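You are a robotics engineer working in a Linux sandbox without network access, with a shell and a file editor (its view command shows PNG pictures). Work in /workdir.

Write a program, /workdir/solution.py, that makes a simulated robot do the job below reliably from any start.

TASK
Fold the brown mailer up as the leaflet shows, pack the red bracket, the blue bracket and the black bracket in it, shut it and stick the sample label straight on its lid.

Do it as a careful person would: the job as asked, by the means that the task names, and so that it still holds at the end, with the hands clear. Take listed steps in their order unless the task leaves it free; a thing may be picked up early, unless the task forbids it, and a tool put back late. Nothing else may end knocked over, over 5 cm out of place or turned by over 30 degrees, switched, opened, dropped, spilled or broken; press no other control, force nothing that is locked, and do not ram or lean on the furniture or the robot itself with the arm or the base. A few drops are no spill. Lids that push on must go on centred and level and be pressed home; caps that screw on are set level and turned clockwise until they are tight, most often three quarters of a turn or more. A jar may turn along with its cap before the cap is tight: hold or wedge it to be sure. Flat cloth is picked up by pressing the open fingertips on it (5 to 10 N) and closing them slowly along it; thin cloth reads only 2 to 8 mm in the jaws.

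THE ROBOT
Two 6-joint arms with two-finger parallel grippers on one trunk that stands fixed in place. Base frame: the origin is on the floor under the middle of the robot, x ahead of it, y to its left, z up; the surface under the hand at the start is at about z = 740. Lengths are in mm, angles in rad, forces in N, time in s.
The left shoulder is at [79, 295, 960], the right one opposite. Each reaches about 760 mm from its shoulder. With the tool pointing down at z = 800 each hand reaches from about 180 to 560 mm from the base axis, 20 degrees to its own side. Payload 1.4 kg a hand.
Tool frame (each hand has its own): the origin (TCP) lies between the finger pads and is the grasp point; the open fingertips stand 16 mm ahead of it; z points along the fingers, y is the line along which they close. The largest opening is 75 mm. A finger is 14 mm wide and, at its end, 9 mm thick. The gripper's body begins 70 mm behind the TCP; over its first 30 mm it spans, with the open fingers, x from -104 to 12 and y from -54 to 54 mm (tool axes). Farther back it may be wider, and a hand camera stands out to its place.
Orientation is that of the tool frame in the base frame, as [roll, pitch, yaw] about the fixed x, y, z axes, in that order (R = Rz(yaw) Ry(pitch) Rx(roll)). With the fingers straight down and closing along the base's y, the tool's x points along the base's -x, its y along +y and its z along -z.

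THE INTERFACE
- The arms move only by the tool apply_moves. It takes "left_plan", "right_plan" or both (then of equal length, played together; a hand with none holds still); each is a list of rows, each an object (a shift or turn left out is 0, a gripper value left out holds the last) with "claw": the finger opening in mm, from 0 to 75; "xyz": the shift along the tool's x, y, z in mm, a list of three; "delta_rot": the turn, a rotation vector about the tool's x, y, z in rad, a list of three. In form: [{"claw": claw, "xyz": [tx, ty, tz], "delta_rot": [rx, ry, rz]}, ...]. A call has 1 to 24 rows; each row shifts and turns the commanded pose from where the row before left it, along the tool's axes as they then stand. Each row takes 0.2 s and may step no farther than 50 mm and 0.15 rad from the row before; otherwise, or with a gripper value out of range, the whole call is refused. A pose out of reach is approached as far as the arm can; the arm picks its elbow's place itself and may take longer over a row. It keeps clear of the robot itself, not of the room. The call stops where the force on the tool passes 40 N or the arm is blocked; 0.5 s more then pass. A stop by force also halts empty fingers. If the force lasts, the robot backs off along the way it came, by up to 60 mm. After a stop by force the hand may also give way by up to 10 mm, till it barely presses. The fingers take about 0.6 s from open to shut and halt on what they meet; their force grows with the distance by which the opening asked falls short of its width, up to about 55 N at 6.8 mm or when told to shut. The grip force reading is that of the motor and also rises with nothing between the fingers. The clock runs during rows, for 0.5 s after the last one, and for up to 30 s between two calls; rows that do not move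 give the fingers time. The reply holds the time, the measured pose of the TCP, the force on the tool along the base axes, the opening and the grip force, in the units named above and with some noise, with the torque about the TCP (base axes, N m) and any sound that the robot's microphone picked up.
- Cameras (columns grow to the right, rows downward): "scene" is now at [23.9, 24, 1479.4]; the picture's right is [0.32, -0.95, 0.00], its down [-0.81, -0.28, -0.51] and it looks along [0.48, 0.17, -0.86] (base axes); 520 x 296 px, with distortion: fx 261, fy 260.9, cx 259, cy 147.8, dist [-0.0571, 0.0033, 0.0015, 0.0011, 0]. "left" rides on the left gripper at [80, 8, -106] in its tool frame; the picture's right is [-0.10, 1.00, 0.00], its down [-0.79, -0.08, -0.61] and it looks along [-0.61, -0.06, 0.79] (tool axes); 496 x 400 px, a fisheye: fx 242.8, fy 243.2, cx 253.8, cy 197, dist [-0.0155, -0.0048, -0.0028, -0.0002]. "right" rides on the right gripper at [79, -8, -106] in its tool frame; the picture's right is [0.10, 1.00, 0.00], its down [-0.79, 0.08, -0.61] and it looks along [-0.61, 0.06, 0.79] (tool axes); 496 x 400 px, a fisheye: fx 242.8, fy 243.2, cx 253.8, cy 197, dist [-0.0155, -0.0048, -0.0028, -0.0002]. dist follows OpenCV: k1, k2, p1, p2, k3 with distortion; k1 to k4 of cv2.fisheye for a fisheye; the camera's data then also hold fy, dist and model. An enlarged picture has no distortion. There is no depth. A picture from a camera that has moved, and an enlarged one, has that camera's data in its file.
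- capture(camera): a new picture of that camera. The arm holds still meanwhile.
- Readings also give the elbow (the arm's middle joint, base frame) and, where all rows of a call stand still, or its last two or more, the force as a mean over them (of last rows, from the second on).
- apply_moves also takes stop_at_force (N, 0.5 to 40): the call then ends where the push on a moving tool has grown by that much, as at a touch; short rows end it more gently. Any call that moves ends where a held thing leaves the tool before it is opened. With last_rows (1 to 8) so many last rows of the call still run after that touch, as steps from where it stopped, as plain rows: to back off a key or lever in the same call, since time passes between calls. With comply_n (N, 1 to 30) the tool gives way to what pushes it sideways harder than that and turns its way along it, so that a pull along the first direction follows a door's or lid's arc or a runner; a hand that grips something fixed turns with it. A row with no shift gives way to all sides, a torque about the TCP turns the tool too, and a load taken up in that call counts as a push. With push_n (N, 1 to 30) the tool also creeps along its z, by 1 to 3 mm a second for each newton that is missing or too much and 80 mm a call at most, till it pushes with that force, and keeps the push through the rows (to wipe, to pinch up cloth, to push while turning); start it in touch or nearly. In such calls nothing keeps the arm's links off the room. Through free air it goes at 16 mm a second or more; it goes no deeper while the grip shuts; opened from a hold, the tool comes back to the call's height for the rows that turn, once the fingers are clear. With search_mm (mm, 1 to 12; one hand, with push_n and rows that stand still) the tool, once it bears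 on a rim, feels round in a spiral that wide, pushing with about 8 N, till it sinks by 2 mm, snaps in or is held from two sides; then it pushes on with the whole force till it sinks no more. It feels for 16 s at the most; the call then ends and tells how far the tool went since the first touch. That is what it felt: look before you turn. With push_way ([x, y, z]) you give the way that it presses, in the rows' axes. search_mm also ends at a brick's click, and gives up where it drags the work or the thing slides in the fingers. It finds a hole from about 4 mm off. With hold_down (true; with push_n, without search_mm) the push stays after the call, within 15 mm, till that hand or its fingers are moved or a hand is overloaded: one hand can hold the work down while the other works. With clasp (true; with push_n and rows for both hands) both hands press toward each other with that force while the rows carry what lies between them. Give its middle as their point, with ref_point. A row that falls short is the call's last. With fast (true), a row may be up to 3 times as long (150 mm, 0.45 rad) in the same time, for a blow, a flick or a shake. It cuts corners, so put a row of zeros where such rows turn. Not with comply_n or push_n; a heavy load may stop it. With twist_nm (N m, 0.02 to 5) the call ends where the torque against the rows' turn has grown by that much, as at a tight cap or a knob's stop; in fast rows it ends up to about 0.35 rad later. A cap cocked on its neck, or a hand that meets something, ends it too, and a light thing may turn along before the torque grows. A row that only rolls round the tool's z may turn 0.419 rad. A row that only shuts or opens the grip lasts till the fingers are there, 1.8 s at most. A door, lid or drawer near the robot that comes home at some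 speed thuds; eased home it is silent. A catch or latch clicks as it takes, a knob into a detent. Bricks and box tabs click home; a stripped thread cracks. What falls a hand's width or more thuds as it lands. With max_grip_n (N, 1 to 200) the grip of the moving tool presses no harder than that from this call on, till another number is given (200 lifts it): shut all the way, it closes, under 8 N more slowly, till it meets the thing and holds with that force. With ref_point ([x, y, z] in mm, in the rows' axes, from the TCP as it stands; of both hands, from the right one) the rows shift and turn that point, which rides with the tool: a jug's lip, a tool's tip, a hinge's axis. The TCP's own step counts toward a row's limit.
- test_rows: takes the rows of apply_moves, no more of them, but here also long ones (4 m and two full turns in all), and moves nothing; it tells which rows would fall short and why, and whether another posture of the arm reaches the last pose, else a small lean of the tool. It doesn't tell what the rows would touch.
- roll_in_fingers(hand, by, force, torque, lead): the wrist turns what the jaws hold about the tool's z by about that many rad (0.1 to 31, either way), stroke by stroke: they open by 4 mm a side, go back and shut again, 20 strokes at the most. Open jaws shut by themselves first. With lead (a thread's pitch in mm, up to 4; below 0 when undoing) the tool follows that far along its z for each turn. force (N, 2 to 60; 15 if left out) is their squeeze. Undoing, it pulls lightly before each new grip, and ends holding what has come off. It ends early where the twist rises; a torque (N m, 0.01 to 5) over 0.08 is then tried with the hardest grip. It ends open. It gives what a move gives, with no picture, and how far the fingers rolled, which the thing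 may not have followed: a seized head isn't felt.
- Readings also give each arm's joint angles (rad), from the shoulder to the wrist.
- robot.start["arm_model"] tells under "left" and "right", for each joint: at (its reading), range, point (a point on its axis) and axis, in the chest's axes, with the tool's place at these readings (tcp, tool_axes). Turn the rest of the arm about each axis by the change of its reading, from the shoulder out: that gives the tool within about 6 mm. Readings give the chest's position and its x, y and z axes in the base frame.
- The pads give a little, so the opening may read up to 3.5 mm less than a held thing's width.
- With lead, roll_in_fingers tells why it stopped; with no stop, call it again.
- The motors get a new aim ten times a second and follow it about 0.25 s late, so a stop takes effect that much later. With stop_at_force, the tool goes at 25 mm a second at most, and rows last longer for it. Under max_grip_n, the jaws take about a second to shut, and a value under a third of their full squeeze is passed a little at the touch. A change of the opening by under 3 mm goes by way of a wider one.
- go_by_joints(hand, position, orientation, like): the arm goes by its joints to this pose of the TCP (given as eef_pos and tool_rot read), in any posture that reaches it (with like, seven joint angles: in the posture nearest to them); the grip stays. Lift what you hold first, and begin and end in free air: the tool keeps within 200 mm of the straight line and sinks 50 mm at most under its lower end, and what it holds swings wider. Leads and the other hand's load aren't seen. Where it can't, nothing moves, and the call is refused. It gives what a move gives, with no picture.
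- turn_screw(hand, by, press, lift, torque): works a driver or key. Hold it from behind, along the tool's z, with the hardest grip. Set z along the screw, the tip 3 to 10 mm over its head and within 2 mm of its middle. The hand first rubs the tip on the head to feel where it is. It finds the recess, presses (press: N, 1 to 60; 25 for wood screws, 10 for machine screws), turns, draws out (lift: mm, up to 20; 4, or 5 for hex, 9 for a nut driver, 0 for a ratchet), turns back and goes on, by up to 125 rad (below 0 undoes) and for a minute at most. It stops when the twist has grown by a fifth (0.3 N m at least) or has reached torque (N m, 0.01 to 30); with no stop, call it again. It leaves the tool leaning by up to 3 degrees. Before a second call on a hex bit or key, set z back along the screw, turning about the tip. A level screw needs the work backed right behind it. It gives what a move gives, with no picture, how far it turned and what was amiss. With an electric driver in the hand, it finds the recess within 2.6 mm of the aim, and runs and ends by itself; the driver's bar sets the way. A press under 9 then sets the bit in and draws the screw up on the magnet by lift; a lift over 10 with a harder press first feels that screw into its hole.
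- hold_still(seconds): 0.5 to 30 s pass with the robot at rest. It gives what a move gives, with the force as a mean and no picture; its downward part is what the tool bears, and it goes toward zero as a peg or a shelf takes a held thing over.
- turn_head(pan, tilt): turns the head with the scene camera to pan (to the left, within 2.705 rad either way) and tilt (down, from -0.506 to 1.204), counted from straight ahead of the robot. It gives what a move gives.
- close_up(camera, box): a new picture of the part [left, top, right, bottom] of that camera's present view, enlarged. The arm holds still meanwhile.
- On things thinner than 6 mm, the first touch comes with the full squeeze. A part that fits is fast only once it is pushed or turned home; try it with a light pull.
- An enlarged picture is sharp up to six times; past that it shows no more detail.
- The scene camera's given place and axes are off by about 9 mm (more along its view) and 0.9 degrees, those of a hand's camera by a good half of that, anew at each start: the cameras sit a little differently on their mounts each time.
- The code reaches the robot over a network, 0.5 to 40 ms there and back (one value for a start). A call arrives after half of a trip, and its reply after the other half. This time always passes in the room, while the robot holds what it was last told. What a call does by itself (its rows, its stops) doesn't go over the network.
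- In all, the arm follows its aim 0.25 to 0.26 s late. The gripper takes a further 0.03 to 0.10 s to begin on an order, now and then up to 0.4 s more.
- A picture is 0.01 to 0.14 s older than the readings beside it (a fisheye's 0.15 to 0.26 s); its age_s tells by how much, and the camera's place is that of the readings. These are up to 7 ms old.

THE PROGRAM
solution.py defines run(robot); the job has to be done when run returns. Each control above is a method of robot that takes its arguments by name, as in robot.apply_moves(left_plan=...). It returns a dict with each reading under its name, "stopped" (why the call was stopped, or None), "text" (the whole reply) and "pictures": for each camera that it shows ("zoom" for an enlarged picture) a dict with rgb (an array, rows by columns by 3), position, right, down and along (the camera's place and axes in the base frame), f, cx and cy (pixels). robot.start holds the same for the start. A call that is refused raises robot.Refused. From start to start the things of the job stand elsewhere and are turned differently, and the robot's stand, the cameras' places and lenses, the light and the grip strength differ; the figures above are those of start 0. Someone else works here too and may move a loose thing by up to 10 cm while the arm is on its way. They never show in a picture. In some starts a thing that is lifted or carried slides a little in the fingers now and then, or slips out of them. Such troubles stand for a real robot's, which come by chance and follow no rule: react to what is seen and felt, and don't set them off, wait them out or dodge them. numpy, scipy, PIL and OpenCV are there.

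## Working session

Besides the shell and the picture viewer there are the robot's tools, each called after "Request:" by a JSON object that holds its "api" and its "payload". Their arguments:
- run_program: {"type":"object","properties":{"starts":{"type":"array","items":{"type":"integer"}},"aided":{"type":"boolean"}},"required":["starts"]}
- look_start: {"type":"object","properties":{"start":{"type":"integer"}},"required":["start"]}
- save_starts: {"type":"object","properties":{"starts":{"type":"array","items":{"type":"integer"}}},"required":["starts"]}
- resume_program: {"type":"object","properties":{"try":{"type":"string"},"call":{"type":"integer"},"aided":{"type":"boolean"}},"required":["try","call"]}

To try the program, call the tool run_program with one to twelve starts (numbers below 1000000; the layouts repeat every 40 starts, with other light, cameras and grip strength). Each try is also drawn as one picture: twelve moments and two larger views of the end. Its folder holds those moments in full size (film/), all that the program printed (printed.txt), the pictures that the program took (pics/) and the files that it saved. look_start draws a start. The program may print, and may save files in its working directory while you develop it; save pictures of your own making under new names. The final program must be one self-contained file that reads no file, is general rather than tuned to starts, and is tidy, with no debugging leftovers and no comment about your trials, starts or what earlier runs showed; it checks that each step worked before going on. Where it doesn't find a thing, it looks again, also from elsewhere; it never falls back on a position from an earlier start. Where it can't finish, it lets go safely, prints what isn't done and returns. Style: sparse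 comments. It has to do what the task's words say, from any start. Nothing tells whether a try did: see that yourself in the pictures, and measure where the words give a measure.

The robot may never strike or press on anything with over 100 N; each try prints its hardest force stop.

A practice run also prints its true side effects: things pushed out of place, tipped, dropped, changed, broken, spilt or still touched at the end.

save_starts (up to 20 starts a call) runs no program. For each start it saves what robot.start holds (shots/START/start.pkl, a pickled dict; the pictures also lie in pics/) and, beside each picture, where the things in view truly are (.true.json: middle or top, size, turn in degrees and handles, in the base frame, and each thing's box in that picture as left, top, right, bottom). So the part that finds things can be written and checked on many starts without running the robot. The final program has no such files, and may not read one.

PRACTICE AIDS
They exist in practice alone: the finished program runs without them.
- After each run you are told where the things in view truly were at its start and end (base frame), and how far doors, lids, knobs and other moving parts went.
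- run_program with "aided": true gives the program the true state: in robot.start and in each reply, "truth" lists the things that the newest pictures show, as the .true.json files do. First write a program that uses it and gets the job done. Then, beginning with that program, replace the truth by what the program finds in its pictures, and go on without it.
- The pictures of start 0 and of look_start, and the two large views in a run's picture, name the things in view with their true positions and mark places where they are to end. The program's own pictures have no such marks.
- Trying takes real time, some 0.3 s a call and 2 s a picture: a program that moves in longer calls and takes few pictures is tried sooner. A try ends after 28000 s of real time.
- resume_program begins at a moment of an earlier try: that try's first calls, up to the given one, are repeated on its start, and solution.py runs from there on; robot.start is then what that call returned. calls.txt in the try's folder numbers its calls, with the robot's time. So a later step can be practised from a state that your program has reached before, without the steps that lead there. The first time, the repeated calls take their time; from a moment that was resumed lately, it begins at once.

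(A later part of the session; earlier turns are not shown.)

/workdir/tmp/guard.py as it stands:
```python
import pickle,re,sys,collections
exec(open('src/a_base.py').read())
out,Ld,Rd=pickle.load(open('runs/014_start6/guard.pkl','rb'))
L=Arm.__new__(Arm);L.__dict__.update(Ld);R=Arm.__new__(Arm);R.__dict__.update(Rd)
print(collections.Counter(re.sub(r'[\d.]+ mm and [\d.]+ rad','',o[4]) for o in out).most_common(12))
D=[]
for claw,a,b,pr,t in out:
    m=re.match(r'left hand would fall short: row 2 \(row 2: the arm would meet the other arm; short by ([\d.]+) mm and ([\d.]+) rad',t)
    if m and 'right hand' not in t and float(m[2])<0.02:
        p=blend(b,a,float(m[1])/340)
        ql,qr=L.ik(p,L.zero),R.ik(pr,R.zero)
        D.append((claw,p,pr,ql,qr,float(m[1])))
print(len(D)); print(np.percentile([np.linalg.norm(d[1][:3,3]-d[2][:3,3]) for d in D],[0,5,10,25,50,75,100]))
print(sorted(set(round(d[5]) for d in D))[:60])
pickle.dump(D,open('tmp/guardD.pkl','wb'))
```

Request:
{"api": "resume_program", "payload": {"try": "078_start6", "call": 361, "aided": true}}

```text
start 6: the program crashed; ended at 531 s after 25 calls; force stops 0; side effects: sample box right side is still touched; sample box right inner is still touched; picture: runs/082_start6/film.png
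truly, at the start (base frame, mm): brown mailer middle [451.0, 53.0, 741.0], turned -86.0 degrees; red bracket middle [473.0, -246.0, 758.0], turned -1.0 degrees; brown mailer inside top [455.0, 53.0, 743.0], turned -86.0 degrees; blue bracket middle [364.0, -201.0, 758.0], turned 106.0 degrees; black bracket middle [401.0, -269.0, 758.0], turned -48.0 degrees; sample label middle [614.0, -165.0, 815.0], turned -74.0 degrees; brown mailer front wall middle [367.0, 46.0, 741.0], turned to 0.0 degrees (shut 90.0, open 0.0); brown mailer right front ear middle [376.0, -68.0, 741.0], turned to -0.0 degrees (shut 90.0, open 0.0); brown mailer right inner wall middle [466.0, -134.0, 741.0], turned to 0.0 degrees (shut 90.0, open 0.0); brown mailer left front ear middle [359.0, 161.0, 741.0], turned to -0.0 degrees (shut 90.0, open 0.0); pallet bracket middle [420.0, -373.0, 762.0], turned -93.0 degrees; brown mailer right wall top middle [463.0, -102.0, 741.0], turned to 0.0 degrees (shut 90.0, open 0.0); brown mailer right outer wall middle [461.0, -70.0, 741.0], turned to -0.0 degrees (shut 90.0, open 0.0); pallet bracket middle [420.0, -427.0, 762.0], turned -90.0 degrees; brown mailer left outer wall middle [442.0, 175.0, 741.0], turned to -0.0 degrees (shut 90.0, open 0.0); pallet bracket middle [520.0, -373.0, 762.0], turned -88.0 degrees
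truly, at the end (base frame, mm): brown mailer middle [401.0, 142.0, 742.0], turned -100.0 degrees; red bracket middle [473.0, -246.0, 758.0], turned -1.0 degrees; brown mailer inside top [405.0, 141.0, 743.0], turned -100.0 degrees; blue bracket middle [364.0, -201.0, 758.0], turned 106.0 degrees; black bracket middle [401.0, -269.0, 758.0], turned -48.0 degrees; sample label middle [614.0, -165.0, 815.0], turned -74.0 degrees; brown mailer right outer wall middle [385.0, 50.0, 771.0], turned to 89.7 degrees (shut 90.0, open 0.0); brown mailer right inner wall middle [386.0, 57.0, 773.0], turned to 102.1 degrees (shut 90.0, open 0.0); brown mailer right front ear middle [355.0, 59.0, 769.0], turned to 89.5 degrees (shut 90.0, open 0.0); brown mailer right wall top middle [385.0, 53.0, 801.0], turned to 77.7 degrees (shut 90.0, open 0.0); brown mailer left front ear middle [364.0, 265.0, 769.0], turned to -4.9 degrees (shut 90.0, open 0.0); brown mailer front wall middle [346.0, 152.0, 771.0], turned to 91.3 degrees (shut 90.0, open 0.0); brown mailer back wall middle [460.0, 132.0, 771.0], turned to 83.1 degrees (shut 90.0, open 0.0); brown mailer right lid wing middle [455.0, 28.0, 855.0], turned to -7.8 degrees (shut 90.0, open 0.0); brown mailer left outer wall middle [422.0, 263.0, 741.0], turned to 0.2 degrees (shut 90.0, open 0.0); brown mailer left wall top middle [428.0, 294.0, 742.0], turned to 0.6 degrees (shut 90.0, open 0.0)
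truly, parts that move: brown mailer front wall turns from 90 (shut) to 0 (open) degrees: 0 at the start, 0 to 91.3 on the way, 91.3 at the end; brown mailer right front ear turns from 90 (shut) to 0 (open) degrees: -0 at the start, -0 to 90.1 on the way, 89.5 at the end; brown mailer right inner wall turns from 90 (shut) to 0 (open) degrees: 0 at the start, 0 to 109 on the way, 102.1 at the end; brown mailer left front ear turns from 90 (shut) to 0 (open) degrees: -0 at the start, -4.9 to -0 on the way, -4.9 at the end; brown mailer right wall top turns from 90 (shut) to 0 (open) degrees: 0 at the start, 0 to 77.9 on the way, 77.7 at the end; brown mailer right outer wall turns from 90 (shut) to 0 (open) degrees: -0 at the start, -0 to 90.4 on the way, 89.7 at the end; brown mailer left outer wall turns from 90 (shut) to 0 (open) degrees: -0 at the start, -0 to 0.3 on the way, 0.2 at the end; brown mailer right back ear turns from 90 (shut) to 0 (open) degrees: 89.5 at the start, 89.2 to 90.2 on the way, 89.7 at the end
 alone   #365 o90 t70 i105 ears 90 90 walls 82 82 w14 g2 
  [368] stopped in row 4 (right hand): the held thing left the tool; the commanded pose is now the measured one ['stopped in row 4 (right hand): the held thing left the tool; the commanded pose is now the measured one']
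 96,14   #370 o90 t71 i109 ears 90 90 walls 83 83 w9 g2 [  2.  -8. -12.]
 96,14   #374 o90 t73 i107 ears 90 90 walls 83 83 w10 g3 [  7. -10. -12.]
 96,14   #378 o90 t78 i102 ears 90 90 walls 83 83 w10 g2 [  8.  -9. -13.]
(400 142 -100 t0) front=83 back=83 lfe=-5 lbe=-10 ro=90 rt=78 ri=102 rfe=90 rbe=90 rw=-8
STATE cl call 380
front 8.97862009432615
   tip [-60. -83.  40.] tilt 43 lean -160 cam 30
   tip [-60. -65.  47.] tilt 43 lean -160 cam 30
 pushed  #384 o90 t78 i102 ears 90 90 walls 91 83 w10 g4 
  [385] stopped in row 10 (right hand): the held thing left the tool; the commanded pose is now the measured one ['stopped in row 10 (right hand): the held thing left the tool; the commanded pose is now the measured one']
 let go  #386 o90 t78 i102 ears 90 90 walls 91 83 w10 g0 
back -1.1689224243164062
   tip [-110.   83.   40.] tilt 33 lean 180 cam -49
   tip [-110.   65.   47.] tilt 33 lean 180 cam -66
Traceback (most recent call last):
  File "solution.py", line 1221, in run
    travel(g,h,backed(poses[0],50),0,b.raised()); g.move(step=8,rest=1,left=poses[0]); g.move(step=4,rest=2,left=(poses[1],0,F[:3,2]*3)); sidest(d,'pushed',side)
    ~~~~~~^^^^^^^^^^^^^^^^^^^^^^^^^^^^^^^^^^^^^^
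  File "solution.py", line 888, in travel
    rig.move(step=45, turn=0.14, rest=1, **{hand: [(p, claw) for p in best[1]]})
    ~~~~~~~~^^^^^^^^^^^^^^^^^^^^^^^^^^^^^^^^^^^^^^^^^^^^^^^^^^^^^^^^^^^^^^^^^^^^
  File "solution.py", line 334, in move
    paths[hand] += [(self[hand].order(blend(a, b, s), fa + s * (fb - fa)), ca + s * (cb - ca))
                     ~~~~~~~~~~~~~~~~^^^^^^^^^^^^^^^^^^^^^^^^^^^^^^^^^^^^
  File "solution.py", line 204, in order
    raise Failed("a pose is out of the %s arm's reach" % self.hand)
<run_path>.Failed: a pose is out of the left arm's reach
```

```bash
cd /workdir; ls; ls src exp; wc -l src/*.py exp/lib.py
```

```text
build.py
exp
mont.py
pics
runs
shots
solution.py
src
start0
tmp
exp:
dev.py
e10.py
e11.py
e12.py
e13.py
e14.py
e15.py
e16.py
e17.py
e18.py
e19.py
e2.py
e20.py
e21.py
e22.py
e23.py
e24.py
e25.py
e26.py
e27.py
e28.py
e29.py
e3.py
e30.py
e31.py
e32.py
e33.py
e34.py
e35.py
e36.py
e37.py
e38.py
e39.py
e4.py
e40.py
e41.py
e5.py
e6.py
e7.py
e8.py
e9.py
guard.py
lib.py
off.py

src:
a_base.py
b_rig.py
c_box.py
d_see.py
e_cal.py
f_plan.py
g_weave.py
  245 src/a_base.py
  136 src/b_rig.py
  138 src/c_box.py
  144 src/d_see.py
  142 src/e_cal.py
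   84 src/f_plan.py
   94 src/g_weave.py
  157 exp/lib.py
 1140 total
```

```bash
cd /workdir; cat exp/lib.py; cat exp/dev.py; cat exp/guard.py; cat exp/e41.py
```

```text
def tips(claw):
    return np.array([(x,s*(claw/2+y),16) for x in(-6,8) for y in(0,9) for s in(-1,1)],float)
def foot(R,claw,point,push=None):
    """pose whose lowest tip corner is at point's height, and whose leading tip face (along push) is at point"""
    t=tips(claw)@R.T
    p=np.array(point,float)-t.mean(0)*(1,1,0)-Z*t[:,2].min()
    if push is not None:
        c=t-t.mean(0); p=p-push*(c@push).max()
    return frame(R,p)
class Dev:
    def __init__(s,robot):
        s.g,s.e=load_state(robot); s.box=Box(s.e['box'],s.e.get('angles'))
    def st(s,tag,cams=('scene',),h='left'):
        g=s.g; s.box=truth_box(g,s.box,cams); A=g[h]
        print(' %-7s#%d'%(tag,g.ncalls),at(inv(s.box.pose)@A.pose,TIP).round(),'w%.0f g%.0f'%(A.width,g.last[h+'_grip_force']),brief(s.box))
    def save(s,name,**k): save_state(s.g,name,box=s.box.pose,angles=s.box.angles,**k)
    def pin(s,h,xy,tilt=20,press=18,claw=75,cam=180,toward=0,z=CARD):
        g=s.g; p=at(s.box.pose,(*xy,z)); b=np.degrees(np.arctan2(*(p-g[h].points[0])[1::-1]))
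        R=attitude(b+cam,b+toward,tilt); P=foot(R,claw,p)
        g.move(rest=1,**{h:[(shifted(P,Z*120),claw),shifted(P,Z*12)]}); g.settle(h); g.move(step=4,rest=1,**{h:[P,(P,claw,-press*Z)]})
        print('pin',g[h].force,(g[h].pose[:3,3]-P[:3,3]).round(1),np.degrees(gap(g[h].pose,P)[1]).round(1)); return P
def press(g,h,P,box,claw=50,force=18):
    travel(g,h,shifted(P,Z*15),claw,box.cloud()); g.move(step=4,rest=1,**{h:[P,(P,claw,-force*Z)]})
def felt(A):
    "force the tips exert, from the joints' yield"
    J=np.array([A.torques(A.q,e) for e in np.eye(3)]).T; tau=(A.ik(A.command)+A.bias-A.q)/SOFT
    w=1/(DRAG/SOFT); return np.linalg.lstsq(J*w[:,None],tau*w,rcond=None)[0]
def pitched(p,lift=0): return frame(p=(0,0,lift))@hinge(vec(0,-WALL_Y,0),X,rad(p))
def back_off(p,d): return p@frame(p=(0,0,-d))
def unpin(g,h):
    A=g[h]; g.move(**{h:[(A.aim,A.claw,0*Z),shifted(A.aim,Z*30)]})
def home(g,h,cloud):
    travel(g,h,frame(DOWN,(270,g[h].side*370,1010)),g[h].claw,cloud)
def zoom(g,box,top=200):
    g.look('scene',zoom_box(g,at(box.pose,np.array([[x,y,z] for x in(-215,215) for y in(-120,130) for z in (0,top)]))))

def tell(box,poses):
    for p in poses:
        p=inv(box.pose)@p; u=p[:3,2]
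        print('   tip',at(p,TIP).round(),'tilt %.0f lean %.0f cam %.0f'%(np.degrees(np.arccos(-u[2])),np.degrees(np.arctan2(-u[1],-u[0])),np.degrees(np.arctan2(p[1,0],p[0,0]))))
LEVEL=np.concatenate([attitudes((a,a+180),[a],(8,18,26,34,42)) for a in range(0,360,15)])
def plan_pin(g,h,box,side,claw=36,states=None):
    s=SIDES[side]; spots=[(-s*x,y,CARD) for x in (30,45,58,70) for y in (-20,-5,10)]
    P=np.concatenate([box.pose@standing(LEVEL,claw,vec(*p)) for p in spots])
    tip=at(inv(box.pose),(P@vec([1,claw/2+5,16,1],[1,-claw/2-5,16,1]).T).transpose(0,2,1)[...,:3])
    P=P[(np.abs(tip[...,0]).max(1)<84)&(np.abs(tip[...,1]).max(1)<46)]
    cloud=np.concatenate([b.raised() for b in states or [box]])
    free=np.minimum(leeway(g,h,P,claw,cloud),leeway(g,h,backed(P,40),claw,cloud)); P,free=P[free>-5],free[free>-5]
    if not len(P): return None,-9
    away=(-s*at(inv(box.pose),balls(g[h],P))[...,0]-RADII).min(1)
    k=np.argmax(np.minimum(free,14)*3+np.minimum(away,45)*0.5); return P[k],free[k]
def plan_ear(g,h,box,name,mate,last=150):
    opts,frees,pushes=[],[],[]; rest=box.raised([name]); a0=box.angles[name]
    for a in [a0,a0]+[a for a in (30,60,90,115,135) if a>a0+10]+[last]:
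        b=box.bent({name:a}); F=b.frame(name); push=unit(F[:3,2]*(1,1,0)); lever=np.interp(a,(0,60),(43,39))
        p=at(F,(lever,0,-MID)); p[2]=box.pose[2,3]+np.interp(a,(100,135),(12,6))
        P=standing(ATTITUDES,0,p-push*(8 if not opts else 0),push); own=b.cloud([name]); high=own[:,2]>p[2]+30
        cloud=np.r_[rest,own[high]+push*4]
        free=leeway(g,h,P,0,cloud,own,mate)
        if not opts or a==last: free=np.minimum(free,leeway(g,h,backed(P,50),0,cloud,own,mate))
        opts.append(P); frees.append(free); pushes.append(push)
    poses,room=weave(g[h],opts,frees,(1+ATTITUDES[:,2,2])*4)
    return poses,pushes,room
def jaws(box,s,x1,z1,claw,lean,y=-15,front=25):
    "pose with the leading finger's inner tip edge (its lowest end) at x1,z1"
    R=rot(Y*s*rad(lean))@rot(X*rad(front))@attitude(-90); d=np.sign(R[0,1])*-s
    return box.pose@tip_at(R,vec(s*x1,y,z1),vec(8,d*claw/2,16))
def jaws2(box,s,x,z,claw,lean,y=-15,front=25):
    "pose with the trailing finger's inner tip edge (its lowest end) at x,z"
    R=rot(X*rad(front))@rot(Y*s*rad(lean))@attitude(-90); d=np.sign(R[0,1])*s
    return box.pose@tip_at(R,vec(s*x,y,z),vec(8,d*claw/2,16))
def jaws3(box,s,x,z,claw,lean,y=-15,front=25):
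    "pose with the leading finger's outer tip edge (its lowest end) at x,z"
    R=rot(X*rad(front))@rot(Y*s*rad(lean))@attitude(-90); d=np.sign(R[0,1])*-s
    return box.pose@tip_at(R,vec(s*x,y,z),vec(8,d*(claw/2+9),16))
def sidest(d,tag,side,p=None):
    g=d.g; d.box=b=truth_box(g,d.box,(side,)); a=b.angles; A=g[side]
    print(' %-8s#%d o%.0f t%.0f i%.0f ears %.0f %.0f walls %.0f %.0f w%.0f g%.0f'%(tag,g.ncalls,a[side+' outer'],a[side+' top'],a[side+' inner'],a[side+' front ear'],a[side+' back ear'],a['front'],a['back'],A.width,g.last[side+'_grip_force']),'' if p is None else ((A.pose[:3,3]-p[:3,3])@b.pose[:3,:3]).round())
def follow(d,side,way,fn,look=(),y=-10):
    g=d.g; s=SIDES[side]; box=d.box; inward=-s*box.pose[:3,0]
    for k,w in enumerate(way):
        p=fn(box,s,*w[:4],y,w[4])
        for n in range(3):
            why=g.move(step=5,turn=0.07,rest=1,**{side:(p,w[2],inward*w[5]-Z*w[6])})
            if not why: break
            if 'left the tool' not in why: raise Failed('stop')
        if k in look: sidest(d,'%d,%d'%w[:2],side,p)
def held(box,side,o,phi,slant=20,y=-5):
    s=SIDES[side]; b=box.bent({side+' outer':o,side+' top':phi-o-3,side+' inner':3})
    opts=[gripping(b,side+' inner',(30,y*s),-slant*s,f) for f in (0,1)]
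    return min(opts,key=lambda p:p[:3,0]@box.pose[:3,1])
def touching(r,claw,point,push):
    tips=vec(*[(x,s*(claw/2+y),16) for x in (-6,8) for y in (0,9) for s in (-1,1)])@r.swapaxes(-1,-2)
    middle=tips.mean(-2)
    return stack(r,point-middle-push*((tips-middle[...,None,:])@push).max(-1)[...,None])
def chain(name):
    out=[name]
    for n,p in PANELS.items():
        if p.parent in out: out.append(n)
    return out
def plan_wall(g,h,box,name,mate,x,last=147):
    opts,frees,pushes=[],[],[]; a0=box.angles[name]; rest=box.raised(chain(name))
    for a in [a0,a0]+[a for a in (70,90,110,125,137) if a>a0+10]+[last]:
        b=box.bent({name:a}); F=b.frame(name); push=F[:3,2]; along=np.sign(F[:3,1]@box.pose[:3,0])
        p=at(F,(43,x*along,-MID))
        P=touching(ATTITUDES,0,p-push*(12 if not opts else 0),push); own=b.cloud(chain(name)); near=np.linalg.norm(own-p,axis=1)<35
        free=leeway(g,h,P,0,np.r_[rest,own[~near]+push*4],own[near],mate)
        if not opts: free=np.minimum(free,leeway(g,h,backed(P,50),0,rest,own,mate))
        opts.append(P); frees.append(free); pushes.append(push)
    poses,room=weave(g[h],opts,frees,(1+ATTITUDES[:,2,2])*4)
    return poses,pushes,room
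def plan_pin2(g,h,box,states,spots,claw):
    s=SIDES[h]
    P=np.concatenate([box.pose@standing(LEVEL,claw,vec(s*x,y,CARD)) for x,y in spots])
    tip=at(inv(box.pose),(P@vec([1,claw/2+5,16,1],[1,-claw/2-5,16,1]).T).transpose(0,2,1)[...,:3])
    P=P[(np.abs(tip[...,0]).max(1)<205)&(np.abs(tip[...,1]).max(1)<46)]
    cloud=np.concatenate([b.raised() for b in states])[::2]
    free=np.minimum(leeway(g,h,P,claw,cloud),leeway(g,h,backed(P,40),claw,cloud)); P,free=P[free>-5],free[free>-5]
    if not len(P): return None,-9
    away=(s*at(inv(box.pose),balls(g[h],P))[...,0]-RADII).min(1); x=s*at(inv(box.pose),P[:,:3,3])[:,0]
    k=np.argmax(np.minimum(free,12)*3+np.minimum(away,120)*0.5-x*0.3); return P[k],free[k]
def do_wall(d,h,name,x):
    g=d.g; poses,pushes,r=plan_wall(g,h,d.box,name,posture(g[other(h)]),x); print(name,r); tell(d.box,poses[1::2])
    travel(g,h,backed(poses[0],50),0,d.box.raised()); g.move(step=8,rest=1,**{h:poses[0]}); g.settle(h)
    for k,(p,u) in enumerate(zip(poses[1:],pushes[1:])):
        g.move(step=6,turn=0.07,rest=1,**{h:(p,0,u*min(0.5*k,2))})
    d.st('swept',(h,),h)
    g.move(rest=1,**{h:(p,0,unit(u-Z)*17)}); g.call('hold_still',seconds=8); d.st('held',(h,'scene'),h)
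    g.move(step=8,**{h:[(p,0,0*Z)]+poses[-2:1:-1]+[poses[0],backed(poses[0],60)]}); d.st('free',(h,'scene'),h)
def do_ear(d,side,name,last=132):
    g=d.g; poses,pushes,r=plan_ear(g,side,d.box,name,posture(g[other(side)]),last); print(name,r)
    travel(g,side,backed(poses[0],50),0,d.box.raised()); g.move(step=8,rest=1,**{side:poses[0]}); g.settle(side)
    g.move(step=6,turn=0.07,rest=1,**{side:[(p,0,u*min(0.5+0.3*k,1.2)) for k,(p,u) in enumerate(zip(poses[1:],pushes[1:]))]})
    g.call('hold_still',seconds=6); d.st('held',(side,),side)
    g.move(step=8,**{side:[(poses[-2],0,0*Z),poses[-3],poses[-4],backed(poses[-4],60)]}); d.st('free',(side,'scene'),side)
def do_side(d,side):
    g=d.g; s=SIDES[side]; A=g[side]; box=d.box; inward=-s*box.pose[:3,0]
    way=[(223,0,0,0,15,0,3),(213,0,0,0,15,4,3),(211,16,0,0,15,4.5,0),(205,31,0,0,15,4.5,0),(194,44,0,0,15,4,0),(178,52,0,0,15,3,0),(160,54,0,0,15,1.5,0),(142,48,0,0,15,1.5,0)]
    travel(g,side,shifted(jaws3(box,s,*way[0][:4],-10,15),Z*20),0,box.raised())
    follow(d,side,way,jaws3,(7,))
    g.call('hold_still',seconds=5)
    g.move(step=10,**{side:[(jaws3(box,s,175,52,0,0,-10,15),0,0*Z),jaws3(box,s,210,50,0,0,-10,15),jaws3(box,s,215,90,0,10,-10,15)]})
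    G=held(box,side,3,62)
    g.move(step=15,**{side:[(backed(G,50),45),G]},rest=1); g.grip(rest=1,**{side:0})
    g.move(step=5,turn=0.07,rest=1,**{side:[(held(box,side,o,phi,30),0,3*(Z*np.cos(rad(o))+inward*np.sin(rad(o)))) for o,phi in ((20,64),(40,68),(60,74),(72,80))]}); sidest(d,'lift',side)
    g.call('hold_still',seconds=6)
    G=held(box,side,40,66,30)
    g.move(step=8,**{side:(G,0,0*Z)}); g.grip(**{side:40}); g.move(**{side:backed(A.aim,45)}); sidest(d,'free',side); d.save('raised')
def do_roll(d,side):
    g=d.g; s=SIDES[side]; A=g[side]; box=d.box
    way=[(215,36,50,42,12,0,0),(185,28,50,42,12,0,0),(150,28,50,42,12,0.5,0),(130,33,50,42,12,0.5,0),(112,40,50,42,15,0.5,0),(96,44,50,42,18,0.5,0),(96,44,50,30,22,0.5,0),(96,44,52,18,28,0.5,1),(96,44,54,6,30,0.5,2),(96,32,50,3,30,0.5,3),(96,20,40,3,30,0.5,2),(96,12,28,3,30,0.5,1),(96,10,18,0,30,0,1)]
    g.move(step=15,**{side:[(shifted(jaws2(box,s,*way[0][:4],0,12),Z*50),50)]})
    follow(d,side,way,jaws2,range(5,20),0)
    d.save('hooked')
    follow(d,side,[(96,10,12,0,30,0,1)],jaws2,(0,),0)
    g.grip(rest=2,**{side:7}); sidest(d,'clamp',side)
    follow(d,side,[(100,14,30,0,30,0,0)],jaws2,(0,),0); d.save('side')
import pickle, base64, zlib
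np.set_printoptions(suppress=True,linewidth=200,precision=2)
def save_state(rig,name,**extra):
    d={'arms':{h:a.__dict__ for h,a in rig.arms.items()},'eyes':{h:a.__dict__ for h,a in rig.eyes.items()},'extra':extra,'calls':getattr(rig,'ncalls',0)}
    pickle.dump(d,open(name+'.state','wb')); print('STATE',name,'call',d['calls'])
def load_state(robot):
    d=pickle.loads(zlib.decompress(base64.b64decode(STATE)))
    g=Rig.__new__(Rig); g.robot=robot; g.last=robot.start; g.arms={}; g.eyes={}; g.ncalls=d['calls']
    for h,v in d['arms'].items(): g.arms[h]=Arm.__new__(Arm); g.arms[h].__dict__.update(v); 'bias' in v or (setattr(g.arms[h],'bias',np.zeros(6)),g.arms[h].forget())
    for h,v in d['eyes'].items(): g.eyes[h]=Eye.__new__(Eye); g.eyes[h].__dict__.update(v)
    return g,d['extra']
_call=Rig.call
def _counted(self,name,**a):
    self.ncalls=getattr(self,'ncalls',0)+1
    r=_call(self,name,**a)
    odd=[l for l in r['text'].split('\n') if not l.startswith(('clock','left_','right_','chest','head pan','taken','stops so far')) and 'joints allow' not in l and 'times; it has' not in l]
    if odd or r['stopped']: print('  [%d]'%self.ncalls,r['stopped'],odd)
    if 'truth' in r: self.truth=r['truth']
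    return r
Rig.call=_counted
def angles(g):
    out={}
    for t in getattr(g,'truth',[]):
        if 'now' in t: out[''.join(w[0] for w in t['name'].split()[2:])]=t['now']
        if t['name']=='brown mailer': out['box']=(t['centre'],t['yaw'],t['tilt'])
    return out
def show(g,tag='',cam='scene',B=None,pts=None):
    if B is not None and cam=='scene':
        p=at(B,np.array([[x,y,z] for x in(-220,220) for y in(-130,230) for z in (0,60)]) if pts is None else pts)
        g.look('scene',zoom_box(g,p))
    else: g.look(cam)
    print(tag,'#%d'%g.ncalls,' '.join('%s=%s'%kv for kv in angles(g).items() if kv[0]=='box' or abs(kv[1])>0.5))
def rel(g,h,B,tip=None):
    return at(inv(B)@g[h].pose,TIP if tip is None else tip), B[:3,:3].T@g[h].force
NAMES={'front wall':'front','back wall':'back','lid':'lid','tuck':'tuck','tuck flap':'tuck','lid tuck':'tuck'}
for _s in SIDES: NAMES.update({_s+' outer wall':_s+' outer',_s+' wall top':_s+' top',_s+' inner wall':_s+' inner',_s+' front ear':_s+' front ear',_s+' back ear':_s+' back ear',_s+' lid wing':_s+' wing'})
def truth_box(g,box,cams=('scene',),off=None):
    """box updated from the truth of fresh pictures"""
    ang=dict(box.angles); pose=box.pose; tilt=0
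    for c in cams:
        g.look(c); piv={}
        for t in g.truth:
            n=t['name'].replace('brown mailer ','')
            if 'now' in t and n in NAMES: ang[NAMES[n]]=t['now']; piv[NAMES[n]]=t
            elif 'now' in t and 'mailer' in t['name']: print('??',n)
            if t['name']=='brown mailer':
                o=getattr(g,'off',vec(2,1,0.4)) if off is None else off
                pose=flat(t['centre'][0]+o[0],t['centre'][1]+o[1],rad(t['yaw']+o[2])); tilt=t['tilt']; z=t['centre'][2]
    b=Box(pose,ang); b.tilt=tilt
    return b
def brief(b):
    sh=lambda n:''.join(w[0] for w in n.split()) if ' ' in n else n
    return '(%.0f %.0f %.0f t%d) '%(*b.pose[:2,3],np.degrees(yaw_of(b.pose)),getattr(b,'tilt',0))+' '.join('%s=%.0f'%(sh(k),v) for k,v in b.angles.items() if abs(v)>1.5)
def clear(g,l,r):
    return float(apart(balls(g['left'],l[None]),balls(g['right'],r[None]))[0])
def run(robot):
    d=Dev(robot); g=d.g; side='right'; s=1; A=g[side]; box=d.box
    follow(d,side,[(96,16,14,0,30,0,0)],jaws2,(),0)
    g.jump('left',shifted(g['left'].aim,Z*40)); home(g,'left',box.cloud()); sidest(d,'alone',side)
    for k in range(3):
        follow(d,side,[(98,28,30,0,30,0,0),(96,24,14,0,30,0,0),(96,14,10,0,30,0,8)],jaws2,(2,),0)
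    d.box=box=truth_box(g,d.box,('left','scene')); print(brief(box)); d.save('cl')
    h='left'; mate=posture(A)
    for name,pt,tgt in (('front',(45,-60),94),('back',(70,-110),94)):
        b=d.box; opts=[];frees=[]
        for a in (b.angles[name]-12,tgt):
            F=b.bent({name:a}).frame(name); al=np.sign(F[:3,1]@b.pose[:3,0]); p=at(F,(45,pt[1]*al,-MID))
            P=touching(ATTITUDES,0,p,F[:3,2]); own=b.bent({name:a}).cloud(chain(name)); near=np.linalg.norm(own-p,axis=1)<35
            opts.append(P); frees.append(np.minimum(leeway(g,h,P,0,np.r_[b.raised(chain(name)),own[~near]+F[:3,2]*4],own[near],mate),leeway(g,h,backed(P,40),0,b.raised(chain(name)),None,mate)))
        poses,r=weave(g[h],opts,frees); print(name,r); tell(b,poses)
        travel(g,h,backed(poses[0],50),0,b.raised()); g.move(step=8,rest=1,left=poses[0]); g.move(step=4,rest=2,left=(poses[1],0,F[:3,2]*3)); sidest(d,'pushed',side)
        g.move(step=8,left=[(poses[0],0,0*Z),backed(poses[0],50)]); sidest(d,'let go',side)
    follow(d,side,[(98,28,20,0,30,0,0),(96,24,14,0,30,0,0),(96,14,10,0,30,0,8)],jaws2,(0,1,2,),0); d.save('side')
```

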